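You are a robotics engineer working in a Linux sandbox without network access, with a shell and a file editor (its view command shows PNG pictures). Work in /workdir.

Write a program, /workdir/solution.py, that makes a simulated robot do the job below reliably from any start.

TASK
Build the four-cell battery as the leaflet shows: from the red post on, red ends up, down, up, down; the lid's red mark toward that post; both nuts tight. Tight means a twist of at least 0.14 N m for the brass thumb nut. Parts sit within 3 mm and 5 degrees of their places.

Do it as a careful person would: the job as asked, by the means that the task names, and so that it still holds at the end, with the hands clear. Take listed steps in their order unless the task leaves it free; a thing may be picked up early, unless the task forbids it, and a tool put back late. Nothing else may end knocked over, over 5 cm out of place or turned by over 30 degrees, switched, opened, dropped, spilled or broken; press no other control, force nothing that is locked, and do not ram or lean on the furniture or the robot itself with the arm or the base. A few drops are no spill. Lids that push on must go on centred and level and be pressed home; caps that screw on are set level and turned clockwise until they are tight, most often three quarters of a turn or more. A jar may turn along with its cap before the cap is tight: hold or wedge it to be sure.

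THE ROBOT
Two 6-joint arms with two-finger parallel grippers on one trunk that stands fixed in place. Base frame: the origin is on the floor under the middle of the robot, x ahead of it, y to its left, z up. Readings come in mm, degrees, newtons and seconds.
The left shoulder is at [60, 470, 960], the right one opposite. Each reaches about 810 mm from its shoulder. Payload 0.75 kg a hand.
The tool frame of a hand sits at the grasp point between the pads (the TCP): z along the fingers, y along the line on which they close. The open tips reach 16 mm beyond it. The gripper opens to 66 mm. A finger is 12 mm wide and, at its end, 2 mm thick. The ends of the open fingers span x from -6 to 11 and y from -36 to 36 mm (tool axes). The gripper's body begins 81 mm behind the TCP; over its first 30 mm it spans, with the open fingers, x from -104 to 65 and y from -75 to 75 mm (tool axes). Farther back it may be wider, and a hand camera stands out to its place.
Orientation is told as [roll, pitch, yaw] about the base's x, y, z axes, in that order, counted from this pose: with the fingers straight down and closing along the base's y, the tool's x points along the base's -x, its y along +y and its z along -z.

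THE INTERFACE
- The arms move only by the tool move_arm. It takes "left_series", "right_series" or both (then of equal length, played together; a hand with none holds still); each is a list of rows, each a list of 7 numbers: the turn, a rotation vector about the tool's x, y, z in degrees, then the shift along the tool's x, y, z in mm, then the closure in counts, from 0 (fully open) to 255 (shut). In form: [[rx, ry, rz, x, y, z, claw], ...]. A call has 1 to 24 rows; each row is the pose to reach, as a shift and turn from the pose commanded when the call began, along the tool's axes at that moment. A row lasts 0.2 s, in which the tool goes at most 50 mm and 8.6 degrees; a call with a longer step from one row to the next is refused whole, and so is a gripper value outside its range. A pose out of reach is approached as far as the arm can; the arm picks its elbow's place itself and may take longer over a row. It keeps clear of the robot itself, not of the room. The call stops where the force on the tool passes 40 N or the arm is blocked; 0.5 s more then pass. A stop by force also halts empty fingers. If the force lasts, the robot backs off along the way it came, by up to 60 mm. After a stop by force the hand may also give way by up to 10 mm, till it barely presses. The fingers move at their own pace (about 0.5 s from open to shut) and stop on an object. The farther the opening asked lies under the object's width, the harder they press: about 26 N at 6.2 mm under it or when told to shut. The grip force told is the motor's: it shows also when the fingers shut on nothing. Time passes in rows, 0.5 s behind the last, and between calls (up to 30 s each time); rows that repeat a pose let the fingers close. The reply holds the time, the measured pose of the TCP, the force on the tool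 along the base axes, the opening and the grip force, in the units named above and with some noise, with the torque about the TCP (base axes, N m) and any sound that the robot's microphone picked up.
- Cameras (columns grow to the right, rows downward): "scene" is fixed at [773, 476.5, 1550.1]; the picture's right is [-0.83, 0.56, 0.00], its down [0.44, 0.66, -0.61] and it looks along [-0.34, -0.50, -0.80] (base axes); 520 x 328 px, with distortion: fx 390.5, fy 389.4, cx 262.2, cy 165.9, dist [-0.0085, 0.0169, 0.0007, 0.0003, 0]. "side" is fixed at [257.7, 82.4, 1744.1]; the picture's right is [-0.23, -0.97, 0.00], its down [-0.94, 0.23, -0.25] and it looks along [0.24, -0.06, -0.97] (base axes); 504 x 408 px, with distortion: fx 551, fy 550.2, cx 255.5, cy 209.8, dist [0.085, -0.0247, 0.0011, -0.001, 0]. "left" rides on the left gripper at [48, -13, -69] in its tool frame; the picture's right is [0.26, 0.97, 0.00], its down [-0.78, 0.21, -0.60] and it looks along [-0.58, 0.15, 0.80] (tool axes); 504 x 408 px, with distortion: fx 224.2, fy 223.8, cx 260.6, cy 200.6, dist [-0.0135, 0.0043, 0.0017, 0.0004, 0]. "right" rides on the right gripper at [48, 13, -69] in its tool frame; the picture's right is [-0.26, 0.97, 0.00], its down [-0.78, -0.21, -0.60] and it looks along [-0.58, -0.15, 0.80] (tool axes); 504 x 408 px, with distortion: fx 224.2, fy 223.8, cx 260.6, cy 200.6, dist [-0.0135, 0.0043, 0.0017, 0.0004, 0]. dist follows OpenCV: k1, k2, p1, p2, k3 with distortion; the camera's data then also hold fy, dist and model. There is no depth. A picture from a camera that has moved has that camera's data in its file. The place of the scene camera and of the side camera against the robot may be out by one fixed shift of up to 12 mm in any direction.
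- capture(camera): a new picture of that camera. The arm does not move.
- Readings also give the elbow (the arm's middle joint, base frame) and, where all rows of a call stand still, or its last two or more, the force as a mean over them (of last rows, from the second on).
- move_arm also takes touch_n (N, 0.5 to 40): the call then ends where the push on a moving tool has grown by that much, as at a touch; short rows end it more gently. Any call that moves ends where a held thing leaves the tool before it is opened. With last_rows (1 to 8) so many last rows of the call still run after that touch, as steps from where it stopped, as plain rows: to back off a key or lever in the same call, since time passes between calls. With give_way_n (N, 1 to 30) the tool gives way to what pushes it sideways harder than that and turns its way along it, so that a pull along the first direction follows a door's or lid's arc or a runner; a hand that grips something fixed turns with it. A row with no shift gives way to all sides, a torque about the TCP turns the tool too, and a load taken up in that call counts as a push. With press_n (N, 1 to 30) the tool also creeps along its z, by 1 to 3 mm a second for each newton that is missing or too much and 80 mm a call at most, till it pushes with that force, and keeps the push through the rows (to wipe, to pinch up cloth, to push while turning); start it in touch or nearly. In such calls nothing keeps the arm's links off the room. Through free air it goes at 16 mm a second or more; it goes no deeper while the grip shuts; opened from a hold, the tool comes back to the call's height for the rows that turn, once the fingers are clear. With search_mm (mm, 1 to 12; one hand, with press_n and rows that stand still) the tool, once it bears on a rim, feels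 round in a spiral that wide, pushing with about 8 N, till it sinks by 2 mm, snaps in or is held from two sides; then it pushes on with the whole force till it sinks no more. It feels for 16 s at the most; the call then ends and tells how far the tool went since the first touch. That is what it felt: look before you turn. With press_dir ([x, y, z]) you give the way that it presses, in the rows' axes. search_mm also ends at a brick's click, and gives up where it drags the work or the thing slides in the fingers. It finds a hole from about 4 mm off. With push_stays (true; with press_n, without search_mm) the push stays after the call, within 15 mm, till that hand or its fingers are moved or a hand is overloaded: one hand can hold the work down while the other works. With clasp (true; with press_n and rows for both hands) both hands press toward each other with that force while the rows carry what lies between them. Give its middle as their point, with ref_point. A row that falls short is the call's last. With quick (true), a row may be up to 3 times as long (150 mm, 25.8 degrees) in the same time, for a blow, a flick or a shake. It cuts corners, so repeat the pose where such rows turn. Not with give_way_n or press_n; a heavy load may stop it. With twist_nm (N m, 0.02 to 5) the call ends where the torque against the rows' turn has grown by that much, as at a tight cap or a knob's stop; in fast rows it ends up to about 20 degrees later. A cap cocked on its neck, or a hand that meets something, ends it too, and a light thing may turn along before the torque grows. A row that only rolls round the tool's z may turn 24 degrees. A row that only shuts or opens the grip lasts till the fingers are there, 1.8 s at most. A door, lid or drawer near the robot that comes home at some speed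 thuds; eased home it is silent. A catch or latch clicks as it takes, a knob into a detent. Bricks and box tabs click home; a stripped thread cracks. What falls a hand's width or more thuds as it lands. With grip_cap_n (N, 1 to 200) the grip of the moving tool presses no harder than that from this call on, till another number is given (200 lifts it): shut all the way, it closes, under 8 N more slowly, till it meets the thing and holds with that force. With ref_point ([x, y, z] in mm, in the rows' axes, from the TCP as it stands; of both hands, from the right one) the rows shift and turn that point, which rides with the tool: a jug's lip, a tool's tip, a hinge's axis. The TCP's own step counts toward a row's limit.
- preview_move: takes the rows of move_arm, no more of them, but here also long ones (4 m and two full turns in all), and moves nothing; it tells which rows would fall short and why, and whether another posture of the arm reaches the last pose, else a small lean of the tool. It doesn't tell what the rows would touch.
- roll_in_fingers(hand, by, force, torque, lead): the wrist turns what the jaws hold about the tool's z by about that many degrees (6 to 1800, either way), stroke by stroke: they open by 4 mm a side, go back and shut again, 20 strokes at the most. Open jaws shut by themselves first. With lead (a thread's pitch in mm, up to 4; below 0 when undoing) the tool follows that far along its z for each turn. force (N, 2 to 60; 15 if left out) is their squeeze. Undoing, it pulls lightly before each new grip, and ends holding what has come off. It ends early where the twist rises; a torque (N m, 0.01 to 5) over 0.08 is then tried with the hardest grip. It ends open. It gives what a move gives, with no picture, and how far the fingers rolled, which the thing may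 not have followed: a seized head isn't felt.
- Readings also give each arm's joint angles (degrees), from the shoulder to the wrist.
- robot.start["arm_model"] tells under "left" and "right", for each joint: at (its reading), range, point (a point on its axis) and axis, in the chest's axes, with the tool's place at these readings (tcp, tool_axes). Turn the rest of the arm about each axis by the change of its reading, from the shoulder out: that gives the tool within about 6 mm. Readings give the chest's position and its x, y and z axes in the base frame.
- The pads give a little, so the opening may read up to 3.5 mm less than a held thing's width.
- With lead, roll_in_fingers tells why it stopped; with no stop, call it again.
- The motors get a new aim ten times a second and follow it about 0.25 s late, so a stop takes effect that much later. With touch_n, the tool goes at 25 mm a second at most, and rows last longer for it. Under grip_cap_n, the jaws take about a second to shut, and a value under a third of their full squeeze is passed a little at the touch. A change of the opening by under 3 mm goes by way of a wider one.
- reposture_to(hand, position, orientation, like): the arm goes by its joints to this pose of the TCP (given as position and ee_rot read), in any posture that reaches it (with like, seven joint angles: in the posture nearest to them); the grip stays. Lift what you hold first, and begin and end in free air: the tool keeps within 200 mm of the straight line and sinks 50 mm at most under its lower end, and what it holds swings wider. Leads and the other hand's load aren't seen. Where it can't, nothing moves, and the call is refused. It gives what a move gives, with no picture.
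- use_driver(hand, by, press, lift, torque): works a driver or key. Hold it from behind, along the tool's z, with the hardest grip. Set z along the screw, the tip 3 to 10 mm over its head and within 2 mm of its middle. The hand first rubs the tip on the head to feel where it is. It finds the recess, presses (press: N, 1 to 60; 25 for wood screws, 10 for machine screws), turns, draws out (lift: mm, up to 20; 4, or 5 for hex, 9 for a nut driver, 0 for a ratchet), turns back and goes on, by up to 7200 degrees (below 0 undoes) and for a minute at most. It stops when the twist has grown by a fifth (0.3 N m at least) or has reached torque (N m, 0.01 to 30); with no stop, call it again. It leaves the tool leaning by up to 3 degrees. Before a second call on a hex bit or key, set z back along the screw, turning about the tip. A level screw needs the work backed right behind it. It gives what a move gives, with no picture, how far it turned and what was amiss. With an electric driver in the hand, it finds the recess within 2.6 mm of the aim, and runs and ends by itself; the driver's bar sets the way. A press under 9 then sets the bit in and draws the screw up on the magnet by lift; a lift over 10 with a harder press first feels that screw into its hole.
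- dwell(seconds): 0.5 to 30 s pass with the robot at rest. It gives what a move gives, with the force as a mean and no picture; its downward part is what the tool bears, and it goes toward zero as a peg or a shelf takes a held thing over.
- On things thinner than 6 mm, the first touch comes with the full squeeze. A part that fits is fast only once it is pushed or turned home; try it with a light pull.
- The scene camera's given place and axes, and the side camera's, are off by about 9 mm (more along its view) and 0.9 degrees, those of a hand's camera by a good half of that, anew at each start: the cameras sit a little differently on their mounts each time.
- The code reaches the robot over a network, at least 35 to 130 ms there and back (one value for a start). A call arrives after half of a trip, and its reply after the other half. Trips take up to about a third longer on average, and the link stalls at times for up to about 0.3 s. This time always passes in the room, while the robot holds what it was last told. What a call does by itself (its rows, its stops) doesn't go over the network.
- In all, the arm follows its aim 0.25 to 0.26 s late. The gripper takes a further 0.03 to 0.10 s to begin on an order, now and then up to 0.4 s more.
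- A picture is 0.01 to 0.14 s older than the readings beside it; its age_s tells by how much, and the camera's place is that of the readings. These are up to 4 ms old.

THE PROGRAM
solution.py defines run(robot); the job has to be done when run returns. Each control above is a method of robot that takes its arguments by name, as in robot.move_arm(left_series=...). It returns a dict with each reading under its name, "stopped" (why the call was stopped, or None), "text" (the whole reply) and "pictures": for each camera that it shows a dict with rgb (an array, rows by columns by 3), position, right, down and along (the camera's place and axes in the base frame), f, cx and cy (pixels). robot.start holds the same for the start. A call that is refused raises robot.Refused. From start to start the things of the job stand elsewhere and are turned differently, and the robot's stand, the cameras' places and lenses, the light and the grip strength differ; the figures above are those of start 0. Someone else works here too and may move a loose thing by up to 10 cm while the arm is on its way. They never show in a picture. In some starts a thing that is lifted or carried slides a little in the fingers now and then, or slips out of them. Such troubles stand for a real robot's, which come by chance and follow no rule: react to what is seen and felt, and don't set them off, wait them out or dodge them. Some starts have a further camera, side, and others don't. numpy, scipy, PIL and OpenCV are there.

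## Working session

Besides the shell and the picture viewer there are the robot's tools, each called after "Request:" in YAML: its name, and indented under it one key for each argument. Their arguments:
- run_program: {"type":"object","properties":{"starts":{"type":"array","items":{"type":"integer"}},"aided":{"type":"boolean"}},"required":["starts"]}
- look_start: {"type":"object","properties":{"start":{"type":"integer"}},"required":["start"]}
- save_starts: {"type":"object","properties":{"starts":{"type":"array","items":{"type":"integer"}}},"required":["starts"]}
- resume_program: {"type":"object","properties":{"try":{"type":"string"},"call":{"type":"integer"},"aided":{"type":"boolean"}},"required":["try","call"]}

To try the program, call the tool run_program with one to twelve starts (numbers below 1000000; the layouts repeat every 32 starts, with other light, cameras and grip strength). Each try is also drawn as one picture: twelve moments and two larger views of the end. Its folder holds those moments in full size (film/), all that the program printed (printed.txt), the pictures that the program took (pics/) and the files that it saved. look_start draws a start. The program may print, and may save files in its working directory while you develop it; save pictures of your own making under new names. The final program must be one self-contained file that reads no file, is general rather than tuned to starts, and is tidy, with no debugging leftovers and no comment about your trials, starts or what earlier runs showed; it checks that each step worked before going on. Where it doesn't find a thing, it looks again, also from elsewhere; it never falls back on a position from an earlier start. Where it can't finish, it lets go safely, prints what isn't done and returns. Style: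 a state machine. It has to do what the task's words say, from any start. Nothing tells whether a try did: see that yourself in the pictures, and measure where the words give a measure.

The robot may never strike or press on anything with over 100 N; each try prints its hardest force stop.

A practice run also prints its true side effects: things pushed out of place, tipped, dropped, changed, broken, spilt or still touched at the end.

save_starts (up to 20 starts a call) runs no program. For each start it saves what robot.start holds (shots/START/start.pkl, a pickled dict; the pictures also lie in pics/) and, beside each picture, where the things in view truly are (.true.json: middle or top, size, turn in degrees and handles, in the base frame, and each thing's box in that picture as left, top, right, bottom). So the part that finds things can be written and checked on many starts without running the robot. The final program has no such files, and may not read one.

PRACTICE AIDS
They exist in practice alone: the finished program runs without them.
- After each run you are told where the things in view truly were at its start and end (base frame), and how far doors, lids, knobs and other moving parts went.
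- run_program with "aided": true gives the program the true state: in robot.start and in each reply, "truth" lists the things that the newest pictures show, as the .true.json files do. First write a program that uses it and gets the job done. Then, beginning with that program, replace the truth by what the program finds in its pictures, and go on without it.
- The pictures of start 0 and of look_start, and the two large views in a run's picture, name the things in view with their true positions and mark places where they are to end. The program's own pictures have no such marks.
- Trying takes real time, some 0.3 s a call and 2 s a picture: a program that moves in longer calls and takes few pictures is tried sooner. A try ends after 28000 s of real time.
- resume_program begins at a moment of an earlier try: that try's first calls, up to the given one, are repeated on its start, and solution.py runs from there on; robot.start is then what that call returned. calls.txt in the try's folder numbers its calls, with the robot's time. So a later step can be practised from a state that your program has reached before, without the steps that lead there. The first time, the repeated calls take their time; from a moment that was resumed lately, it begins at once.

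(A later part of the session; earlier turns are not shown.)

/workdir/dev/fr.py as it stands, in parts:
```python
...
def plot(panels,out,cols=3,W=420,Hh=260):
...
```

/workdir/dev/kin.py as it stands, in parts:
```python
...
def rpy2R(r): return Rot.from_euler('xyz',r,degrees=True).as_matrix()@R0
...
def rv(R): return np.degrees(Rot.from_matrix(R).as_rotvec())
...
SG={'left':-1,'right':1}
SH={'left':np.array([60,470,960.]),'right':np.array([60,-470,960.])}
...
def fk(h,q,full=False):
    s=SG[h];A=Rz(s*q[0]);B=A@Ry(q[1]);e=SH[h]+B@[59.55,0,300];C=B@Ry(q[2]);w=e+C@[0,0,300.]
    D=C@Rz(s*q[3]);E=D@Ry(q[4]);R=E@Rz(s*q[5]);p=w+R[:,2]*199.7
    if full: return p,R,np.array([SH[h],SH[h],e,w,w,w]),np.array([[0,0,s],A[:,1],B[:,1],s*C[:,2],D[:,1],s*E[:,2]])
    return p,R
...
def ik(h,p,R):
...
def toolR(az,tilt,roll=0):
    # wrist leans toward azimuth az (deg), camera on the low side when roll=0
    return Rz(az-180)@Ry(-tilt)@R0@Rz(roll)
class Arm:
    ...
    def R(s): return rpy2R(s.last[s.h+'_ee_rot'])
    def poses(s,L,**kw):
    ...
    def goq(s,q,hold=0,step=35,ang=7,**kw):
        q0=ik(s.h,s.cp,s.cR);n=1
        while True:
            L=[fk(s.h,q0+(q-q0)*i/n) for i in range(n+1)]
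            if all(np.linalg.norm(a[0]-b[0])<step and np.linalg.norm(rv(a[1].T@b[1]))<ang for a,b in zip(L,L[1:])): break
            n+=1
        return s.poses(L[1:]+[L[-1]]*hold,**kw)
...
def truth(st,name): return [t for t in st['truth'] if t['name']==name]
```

View /workdir/pics/a.png

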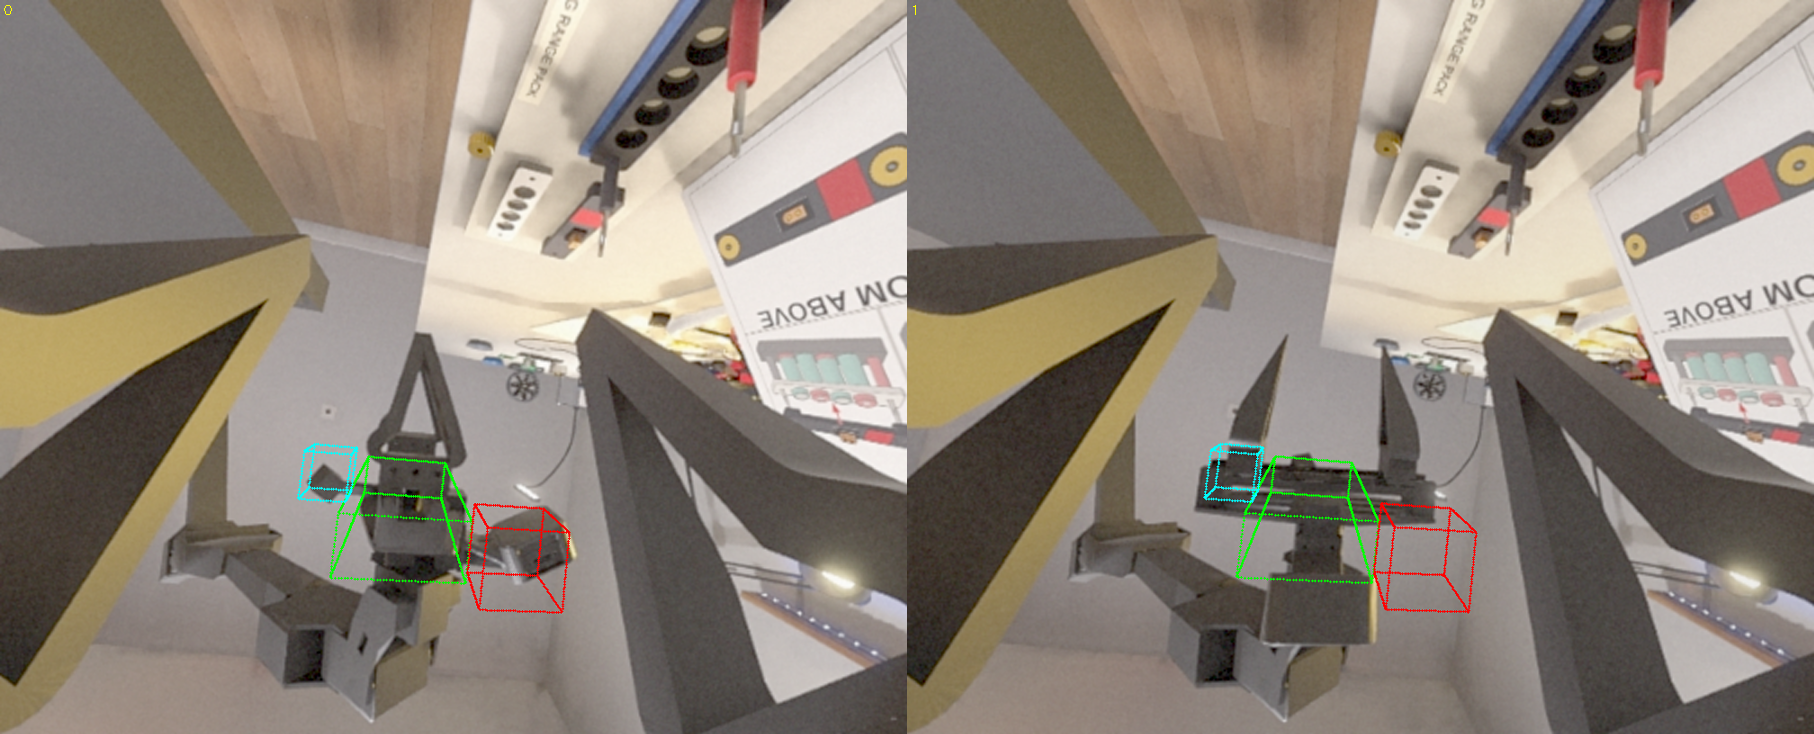

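```bash
cd /workdir; cat > dev/fr2.py <<'E'
from fr import *
log=pickle.load(open('runs/005_start7/log.pkl','rb'));h='right'
M=[e for e in log if e['kind']=='move']
t=np.arange(len(M))
c=np.array([np.r_[e['cp']-M[0]['cp'],rv(e['cR']@M[0]['cR'].T)] for e in M])
m=np.array([np.r_[e['r']['right_position']-M[0]['cp'],rv(rpy2R(e['r']['right_ee_rot'])@M[0]['cR'].T)] for e in M])
F=np.array([np.r_[e['r']['right_force'],e['r']['right_wrist_torque']] for e in M])
k=t>78
plot([(f'{"xyzRPY"[j]}',[(t[k],c[k,j]),(t[k],m[k,j])]) for j in range(6)]+[('F',[(t,F[:,j]) for j in range(3)]),('T',[(t,F[:,j+3]) for j in range(3)])],'pics/a.png',cols=2,W=750,Hh=230)
E
python3 dev/fr2.py
```

```text
(no output)
```

View /workdir/pics/a.png

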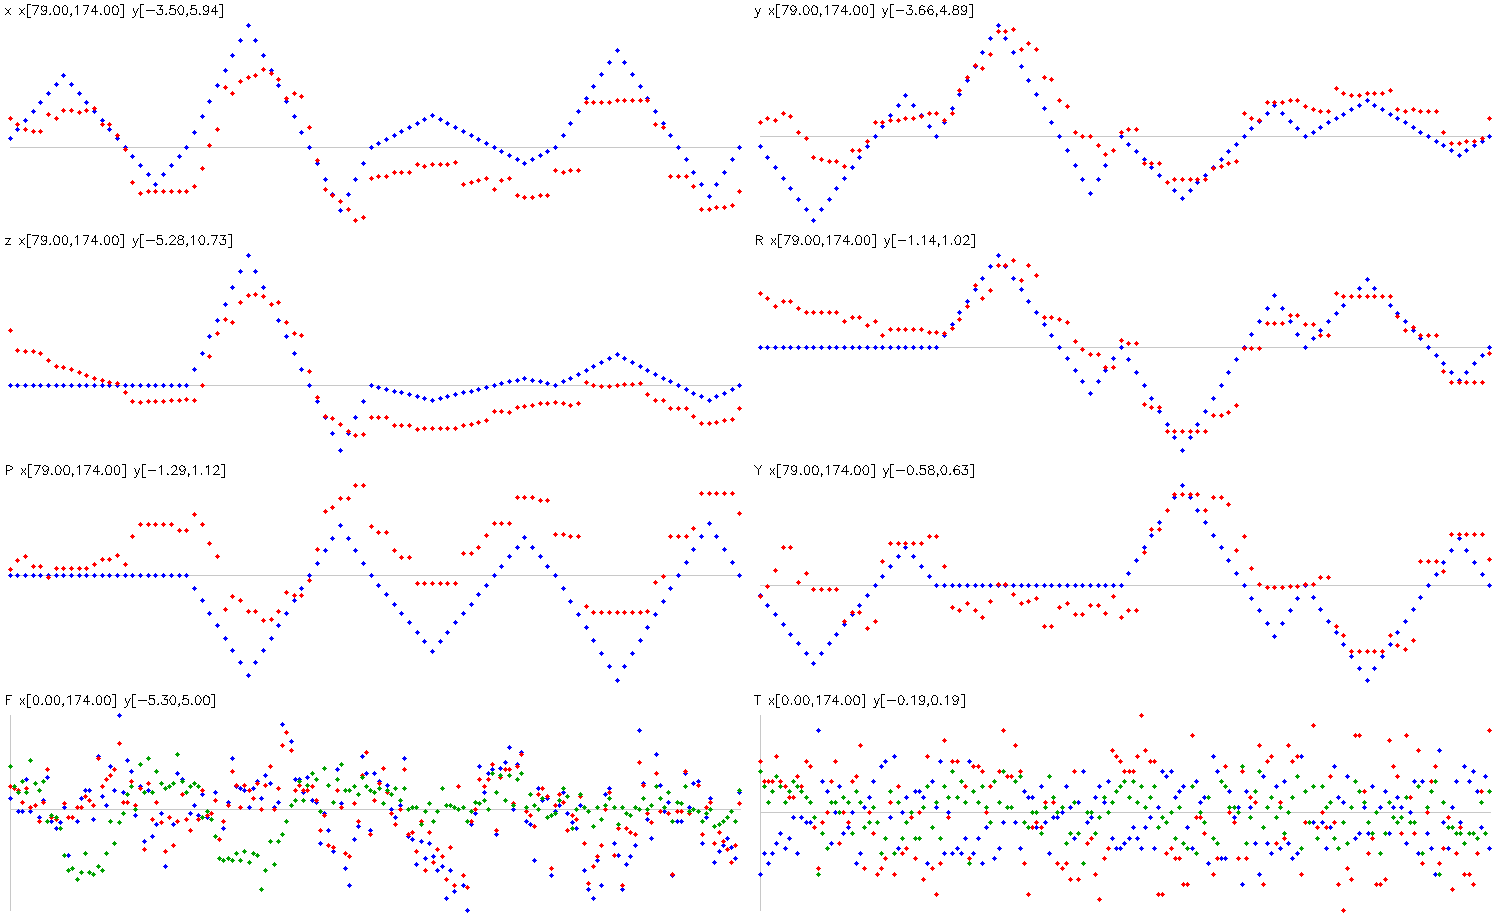

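```bash
cd /workdir; cat dev/kin.py > solution.py; cat >> solution.py <<'E'
def run(robot):
    st=robot.start;log=[]
    H=np.array(truth(st,'cell holder')[0]['centre']);H[2]=759
    A={h:Arm(robot,h,log) for h in SG}
    rng=np.random.default_rng(0);np.set_printoptions(precision=2,suppress=True,linewidth=150)
    park={h:ik(h,np.array([280,-SG[h]*400,1020.]),toolR(180,0)) for h in SG}
    for h in SG: A[h].goq(park[h])
    for h in SG:
        a=A[h];p0=H+[-50,-SG[h]*30,110];d=SH[h]-p0;R=toolR(np.degrees(np.arctan2(d[1],d[0]))+15*SG[h],48)
        a.goq(ik(h,p0+[0,0,20],R))
        tip=R.T@[0,0,-55]
        for name in ('straight4','straight10','straight2','runup2','runup4','dither','ditherslow','smallrun'):
            E=[];Q=[]
            for k in range(7):
                p=p0+np.r_[rng.normal(size=2)*1.2,0];q=ik(h,p,R);qa=ik(h,p+[0,0,25],R)
                sg=np.sign(qa-q);sg[sg==0]=1
                if name.startswith('runup'): qa=q+sg*np.maximum(abs(qa-q),[.8,0,1.5,2,2,2])
                if name=='smallrun': qa=q+sg*np.array([.5,2.2,1.5,1.2,1.2,1.2])
                a.goq(qa)
                n={'straight4':4,'straight10':10,'straight2':2,'runup2':2,'runup4':4,'smallrun':2}.get(name,4)
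                L=[qa+(q-qa)*(i+1)/n for i in range(n)]
                amp=np.array([.5,0,1.2,1.2,1.2,1.2])
                if name=='dither': L+=[q+amp*(-1)**i*(1-i/12) for i in range(13)]
                if name=='ditherslow': L+=[q+amp*.7*(-1)**(i//2)*(1-i/18) for i in range(19)]
                a.poses([fk(h,x) for x in L]+[fk(h,q)])
                E.append(a.p+a.R@tip-p-R@tip);Q.append(q-ik(h,a.p,a.R))
            print(h,f'{name:11}',np.mean(E,0),'sd',np.std(E,0),'lag',np.mean(Q,0),'sd',np.std(Q,0))
        a.goq(park[h])
E
```

```text
(no output)
```

Request:
run_program:
  starts: [7]
  aided: true

```text
start 7: the program ran to its end; ended at 388 s after 230 calls; force stops 0; side effects: none; picture: runs/007_start7/film.png
truly, at the start (base frame, mm): teal cell middle [490.0, 250.0, 769.0], turned 0.0 degrees; teal cell middle [490.0, 145.0, 769.0], turned 0.0 degrees; teal cell middle [550.0, 250.0, 769.0], turned 0.0 degrees; teal cell middle [550.0, 145.0, 769.0], turned 0.0 degrees; white spacer middle [488.0, -199.0, 763.0], turned 113.0 degrees; grey contact lid middle [560.0, -175.0, 774.0], turned -90.0 degrees; brass thumb nut middle [422.0, -133.0, 757.0], turned -89.0 degrees; brass thumb nut middle [491.0, 10.0, 766.0], turned 76.0 degrees; roll stick middle [545.0, 402.0, 816.0], turned to -0.0 degrees (shut -25.0, open 25.0); radio transmitter middle [568.0, 450.0, 771.0], turned -90.0 degrees; cell holder middle [535.0, 10.0, 807.0], turned -90.0 degrees; cream pack board middle [525.0, 10.0, 758.0], turned -90.0 degrees; arming switch middle [600.0, 518.0, 806.0], turned to -25.0 degrees (shut -25.0, open 25.0); cell leaflet middle [705.0, 40.0, 883.0], turned -90.0 degrees
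truly, at the end (base frame, mm): teal cell middle [490.0, 250.0, 769.0], turned 0.0 degrees; teal cell middle [490.0, 145.0, 769.0], turned 0.0 degrees; teal cell middle [550.0, 250.0, 769.0], turned 0.0 degrees; teal cell middle [550.0, 145.0, 769.0], turned 0.0 degrees; white spacer middle [488.0, -199.0, 763.0], turned 113.0 degrees; grey contact lid middle [560.0, -175.0, 774.0], turned -90.0 degrees; brass thumb nut middle [422.0, -133.0, 757.0], turned -89.0 degrees; brass thumb nut middle [491.0, 10.0, 766.0], turned 76.0 degrees; roll stick middle [545.0, 402.0, 816.0], turned to -0.0 degrees (shut -25.0, open 25.0); throttle stick middle [533.0, 498.0, 813.0], turned to -25.0 degrees (shut -25.0, open 25.0); radio transmitter middle [568.0, 450.0, 771.0], turned -90.0 degrees; arming switch middle [600.0, 518.0, 806.0], turned to -25.0 degrees (shut -25.0, open 25.0)
truly, parts that move: roll stick turns from -25 (shut) to 25 (open) degrees: -0 at the start, -0 to -0 on the way, -0 at the end; arming switch turns from -25 (shut) to 25 (open) degrees: -25 at the start, -25 to -25 on the way, -25 at the end; motor bell turns from 0 (shut) to 360 (open) degrees: 0 at the start, 0 to 0 on the way, 0 at the end; throttle stick turns from -25 (shut) to 25 (open) degrees: -25 at the start, -25 to -25 on the way, -25 at the end
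left straight4   [ 0.93 -1.35  4.93] sd [1.02 0.66 0.81] lag [-0.06  0.35  0.35  1.29 -0.23 -1.09] sd [0.07 0.1  0.1  0.41 0.13 0.45]
left straight10  [ 1.5  -1.59  5.69] sd [0.63 0.45 0.65] lag [-0.03  0.36  0.45  1.34 -0.26 -1.16] sd [0.09 0.1  0.12 0.54 0.14 0.57]
left straight2   [ 1.29 -1.03  5.72] sd [0.76 0.88 0.78] lag [ 0.09  0.41  0.35  0.89 -0.47 -0.64] sd [0.08 0.11 0.19 0.42 0.1  0.46]
left runup2      [ 1.04 -1.78  6.49] sd [0.49 0.55 0.56] lag [-0.07  0.51  0.27  0.78 -0.18 -0.5 ] sd [0.07 0.11 0.15 0.43 0.17 0.44]
left runup4      [ 0.71 -2.32  6.03] sd [0.23 0.4  0.7 ] lag [-0.07  0.41  0.38  0.74 -0.33 -0.55] sd [0.1  0.06 0.08 0.62 0.23 0.71]
left dither      [-0.27  0.65  2.36] sd [0.56 0.6  0.77] lag [ 0.01  0.35 -0.08  0.95 -0.16 -0.79] sd [0.06 0.04 0.09 0.68 0.15 0.64]
left ditherslow  [0.61 0.11 2.72] sd [0.62 0.57 0.73] lag [ 0.03  0.29 -0.01  0.33 -0.06 -0.14] sd [0.05 0.06 0.08 0.57 0.08 0.59]
left smallrun    [ 0.35 -1.87  6.43] sd [0.73 0.49 0.58] lag [-0.09  0.56  0.15  0.5  -0.2  -0.28] sd [0.07 0.08 0.1  0.36 0.13 0.43]
right straight4   [0.42 3.64 6.17] sd [0.61 0.75 0.79] lag [-0.14  0.27  0.61  0.63 -0.39 -0.96] sd [0.09 0.12 0.1  0.19 0.09 0.19]
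right straight10  [0.29 2.38 5.89] sd [0.6  0.22 0.7 ] lag [-0.05  0.39  0.33  0.29 -0.34 -0.58] sd [0.04 0.04 0.09 0.2  0.07 0.25]
right straight2   [-0.81  2.87  6.43] sd [0.91 0.58 0.84] lag [-0.15  0.52  0.19  0.19 -0.32 -0.5 ] sd [0.05 0.05 0.16 0.25 0.08 0.28]
right runup2      [-0.98  3.91  7.13] sd [0.77 0.55 0.82] lag [-0.16  0.45  0.48  0.45 -0.65 -0.64] sd [0.07 0.1  0.09 0.55 0.06 0.64]
right runup4      [-1.37  4.11  5.9 ] sd [0.52 0.58 0.88] lag [-0.2   0.35  0.39 -0.06 -0.52 -0.16] sd [0.04 0.13 0.2  0.53 0.21 0.56]
right dither      [-1.73  0.92  1.69] sd [0.29 0.86 0.51] lag [-0.06  0.24 -0.15 -0.41 -0.23  0.22] sd [0.07 0.06 0.14 0.21 0.12 0.27]
right ditherslow  [-2.07  0.51  1.94] sd [0.67 0.38 0.77] lag [-0.07  0.36 -0.31 -0.47 -0.17  0.21] sd [0.03 0.07 0.11 0.42 0.11 0.46]
right smallrun    [-1.2   3.53  6.25] sd [0.61 0.63 0.67] lag [-0.1   0.46  0.15 -1.   -0.47  0.8 ] sd [0.07 0.13 0.15 0.41 0.09 0.4 ]
```

```bash
cd /workdir && ls -la . src dev runs && cat src/a_geom.py src/b_solids.py
```

```text
.:
total 44
drwxr-xr-x  8 agent agent 4096 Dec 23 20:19 .
drwxr-xr-x 22 root  root  4096 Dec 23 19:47 ..
drwxr-xr-x  2 agent agent 4096 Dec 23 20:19 dev
drwxr-xr-x  2 agent agent 4096 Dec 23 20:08 pics
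drwxr-xr-x  9 agent agent 4096 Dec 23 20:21 runs
drwxr-xr-x 34 agent agent 4096 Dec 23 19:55 shots
-rw-r--r--  1 agent agent 5467 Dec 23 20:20 solution.py
drwxr-xr-x  2 agent agent 4096 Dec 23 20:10 src
drwxr-xr-x  3 agent agent 4096 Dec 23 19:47 start0

dev:
total 136
drwxr-xr-x 2 agent agent  4096 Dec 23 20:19 .
drwxr-xr-x 8 agent agent  4096 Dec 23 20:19 ..
-rw-r--r-- 1 agent agent  1143 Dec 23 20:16 G.pkl
-rw-r--r-- 1 agent agent  1590 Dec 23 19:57 base0.py
-rw-r--r-- 1 agent agent  1102 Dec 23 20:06 cam.py
-rw-r--r-- 1 agent agent  1764 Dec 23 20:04 fr.py
-rw-r--r-- 1 agent agent   608 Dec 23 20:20 fr2.py
-rw-r--r-- 1 agent agent  3793 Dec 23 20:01 kin.py
-rw-r--r-- 1 agent agent  1617 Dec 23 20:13 lib.py
-rw-r--r-- 1 agent agent   516 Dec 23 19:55 list.py
-rw-r--r-- 1 agent agent   874 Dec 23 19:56 list2.py
-rw-r--r-- 1 agent agent   757 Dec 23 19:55 mont.py
-rw-r--r-- 1 agent agent  6040 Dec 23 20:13 mounts.pkl
-rw-r--r-- 1 agent agent 42539 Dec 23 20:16 poses.pkl
-rw-r--r-- 1 agent agent   450 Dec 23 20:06 t1.py
-rw-r--r-- 1 agent agent  1042 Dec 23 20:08 t2.py
-rw-r--r-- 1 agent agent   625 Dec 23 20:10 t3.py
-rw-r--r-- 1 agent agent   815 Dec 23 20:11 t4.py
-rw-r--r-- 1 agent agent  2988 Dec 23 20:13 t5.py
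-rw-r--r-- 1 agent agent  5219 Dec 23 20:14 t6.py
-rw-r--r-- 1 agent agent   935 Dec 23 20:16 t7.py
-rw-r--r-- 1 agent agent  1012 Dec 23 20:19 t8.py

runs:
total 36
drwxr-xr-x 9 agent agent 4096 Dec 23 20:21 .
drwxr-xr-x 8 agent agent 4096 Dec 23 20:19 ..
drwxr-xr-x 4 agent agent 4096 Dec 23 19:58 003_start1
drwxr-xr-x 4 agent agent 4096 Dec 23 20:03 004_start4
drwxr-xr-x 4 agent agent 4096 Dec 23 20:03 004_start7
drwxr-xr-x 4 agent agent 4096 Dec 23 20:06 005_start7
drwxr-xr-x 4 agent agent 4096 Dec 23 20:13 006_start1
drwxr-xr-x 4 agent agent 4096 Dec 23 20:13 006_start24
drwxr-xr-x 4 agent agent 4096 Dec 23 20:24 007_start7

src:
total 32
drwxr-xr-x 2 agent agent  4096 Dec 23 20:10 .
drwxr-xr-x 8 agent agent  4096 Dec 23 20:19 ..
-rw-r--r-- 1 agent agent  1986 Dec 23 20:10 a_geom.py
-rw-r--r-- 1 agent agent  6033 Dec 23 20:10 b_solids.py
-rw-r--r-- 1 agent agent 11426 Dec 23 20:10 c_view.py
import itertools

import cv2
import numpy as np
from scipy.spatial.transform import Rotation

# ----------------------------------------------------------------------------
# Poses are 4 x 4 matrices; lengths are in mm and angles in degrees.
# ----------------------------------------------------------------------------
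X, Y, Z = np.eye(3)
DOWN = np.diag([-1.0, 1.0, -1.0])
norm = np.linalg.norm
inv = np.linalg.inv


def unit(v):
    v = np.asarray(v, float)
    return v / np.maximum(norm(v, axis=-1, keepdims=True), 1e-12)


def rot(vector):
    return cv2.Rodrigues(np.radians(np.asarray(vector, float)))[0]


def rotvec(R):
    return np.degrees(Rotation.from_matrix(R).as_rotvec())


def pose(t=(0, 0, 0), R=None):
    T = np.eye(4)
    T[:3, 3] = t
    if R is not None:
        T[:3, :3] = R
    return T


def apply(T, points):
    return np.asarray(points, float) @ T[:3, :3].T + T[:3, 3]


def motion(step, pivot):
    """The rigid motion that turns by step[3:] about the pivot and shifts by step[:3]."""
    R = rot(step[3:])
    return pose(pivot - R @ pivot + step[:3], R)


def turn(vector, pivot):
    return motion(np.r_[0.0, 0.0, 0.0, vector], np.asarray(pivot, float))


def difference(A, B):
    """The shift and turn, along the base axes, that lead from pose A to pose B."""
    return np.r_[B[:3, 3] - A[:3, 3], rotvec(B[:3, :3] @ A[:3, :3].T)]


def blend(A, B, share):
    return motion(difference(A, B) * share, A[:3, 3]) @ A


def angle(a, b):
    return float(np.degrees(np.arccos(np.clip(unit(a) @ unit(b), -1, 1))))


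def swing(a, b):
    """The shortest turn that takes direction a to direction b."""
    axis = np.cross(a, b)
    if norm(axis) < 1e-9:
        axis = np.cross(a, [0.3, 0.8, 0.5])
    return rot(unit(axis) * angle(a, b))


def heading(v):
    return float(np.degrees(np.arctan2(v[1], v[0])))


def wrap(degrees):
    return (degrees + 180.0) % 360.0 - 180.0


def spread(*sigmas):
    return np.diag(np.square(np.array(sigmas, float)))


# ----------------------------------------------------------------------------
# Solids: they are traced to predict a picture, and measured to keep clear of.
# ----------------------------------------------------------------------------
PAINT = dict(cream=(205, 195, 165), table=(186, 182, 174), blue=(42, 66, 140), black=(30, 30, 33),
             red=(190, 36, 42), teal=(70, 178, 158), white=(244, 242, 238), grey=(72, 72, 78),
             brass=(178, 134, 46), steel=(125, 120, 112), orange=(210, 130, 52), finger=(36, 34, 32),
             paper=(200, 200, 205), floor=(115, 85, 65))


def ring(x, y, z, radius):
    a = np.linspace(0, 2 * np.pi, int(np.clip(radius * 4, 12, 40)), endpoint=False)
    radial = np.c_[np.cos(a), np.sin(a), 0 * a]
    return [x, y, z] + radius * radial, np.cross(Z, radial)


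def line(a, b):
    length = norm(b - a)
    count = int(np.clip(length / 1.5, 2, 110))
    share = (np.arange(count)[:, None] + 0.5) / count
    return a + share * (b - a), np.tile((b - a) / length, (count, 1))


def cross_circle(origin, rays, x, y, radius):
    """Where rays enter and leave an endless upright cylinder."""
    offset = origin[:2] - (x, y)
    a = np.maximum((rays[:, :2] ** 2).sum(1), 1e-12)
    b = rays[:, :2] @ offset
    square = b * b - a * (offset @ offset - radius ** 2)
    root = np.sqrt(np.maximum(square, 0))
    return np.where(square > 0, (-b - root) / a, np.inf), np.where(square > 0, (-b + root) / a, -np.inf)


class Solid:
    """A convex solid between two quadrangles, or an upright cylinder, with upright bores."""

    def __init__(self, paint, lower, upper, radius=None, bores=(), edges=True):
        lower, upper = np.array(lower, float), np.array(upper, float)
        self.colour = np.array(PAINT[paint], float)
        self.radius, self.bores, self.edges = radius, bores, edges
        self.corners = np.vstack([lower, upper])
        self.middle = self.corners.mean(0)
        self.reach = norm(self.corners - self.middle, axis=1).max()
        self.bottom, self.top = lower[:, 2].min(), upper[:, 2].max()
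        faces = [lower, upper]
        if radius:
            curves = [ring(*self.middle[:2], z, radius) for z in (self.bottom, self.top)]
        else:
            faces += [np.array([lower[i - 1], lower[i], upper[i], upper[i - 1]]) for i in range(4)]
            curves = [line(a[i - 1], a[i]) for a in (lower, upper) for i in range(4)]
            curves += [line(lower[i], upper[i]) for i in range(4)]
        curves += [ring(x, y, self.top, r) for x, y, r, _ in bores]
        self.curves = [np.vstack(part) for part in zip(*curves)]
        normals = unit([np.cross(f[2] - f[0], f[3] - f[1]) for f in faces])
        centres = np.array([f.mean(0) for f in faces])
        self.normals = normals * np.sign(((centres - self.middle) * normals).sum(1))[:, None]
        self.offsets = (self.normals * centres).sum(1)

    def outline(self, eye):
        """Points and tangents of the edges, with a cylinder's flanks as seen from the eye."""
        curves = [self.curves]
        offset = eye[:2] - self.middle[:2]
        if self.radius and norm(offset) > self.radius:
            for side in (-1, 1):
                a = np.arctan2(offset[1], offset[0]) + side * np.arccos(self.radius / norm(offset))
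                x, y = self.middle[:2] + self.radius * np.array([np.cos(a), np.sin(a)])
                curves.append(line(np.array([x, y, self.bottom]), np.array([x, y, self.top])))
        return [np.vstack(part) for part in zip(*curves)]

    def trace(self, origin, rays):
        """Distance along each ray, the normal that it meets, and whether it ends in a bore."""
        slope = rays @ self.normals.T
        slope[np.abs(slope) < 1e-12] = 1e-12
        cross = (self.offsets - self.normals @ origin) / slope
        entries = np.where(slope < 0, cross, -np.inf)
        near, far = entries.max(1), np.where(slope > 0, cross, np.inf).min(1)
        normal = self.normals[entries.argmax(1)]
        if self.radius:
            enter, leave = cross_circle(origin, rays, *self.middle[:2], self.radius)
            flank = (enter > near) & np.isfinite(enter)
            normal[flank] = unit((origin + rays[flank] * enter[flank, None] - self.middle) * (1, 1, 0))
            near, far = np.maximum(near, enter), np.minimum(far, leave)
        sunk = np.zeros(len(rays), bool)
        for x, y, radius, floor in self.bores:
            enter, leave = cross_circle(origin, rays, x, y, radius)
            inside = (enter <= near) & (near < leave) & (origin[2] + near * rays[:, 2] > floor)
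            ground = np.where(rays[:, 2] < 0, (floor - origin[2]) / np.minimum(rays[:, 2], -1e-12), np.inf)
            near = np.where(inside, np.minimum(leave, ground), near)
            sunk |= inside
        return np.where((near < far) & (near > 0), near, np.inf), normal, sunk

    def distance(self, points):
        """A lower bound of the points' distance from the solid; negative inside."""
        gaps = points @ self.normals.T - self.offsets
        if self.radius:
            gaps = np.c_[gaps, norm(points[:, :2] - self.middle[:2], axis=1) - self.radius]
        return gaps.max(1)


def quad(x0, x1, y0, y1, z):
    return [(x0, y0, z), (x1, y0, z), (x1, y1, z), (x0, y1, z)]


def box(paint, x, y, z, **options):
    return Solid(paint, quad(*x, *y, z[0]), quad(*x, *y, z[1]), **options)


def rod(paint, radius, z, x=0.0, y=0.0, **options):
    return box(paint, (x - radius, x + radius), (y - radius, y + radius), z, radius=radius, **options)


class Body:
    """Solids that move together."""

    def __init__(self, solids, T=None):
        self.solids, self.T = solids, np.eye(4) if T is None else T

    @property
    def place(self):
        return self.T[:3, 3]

    @property
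    def axis(self):
        return self.T[:3, 2]

    def at(self, T):
        return Body(self.solids, T)

    def distance(self, points):
        local = apply(inv(self.T), points)
        return np.min([solid.distance(local) for solid in self.solids], axis=0)
```

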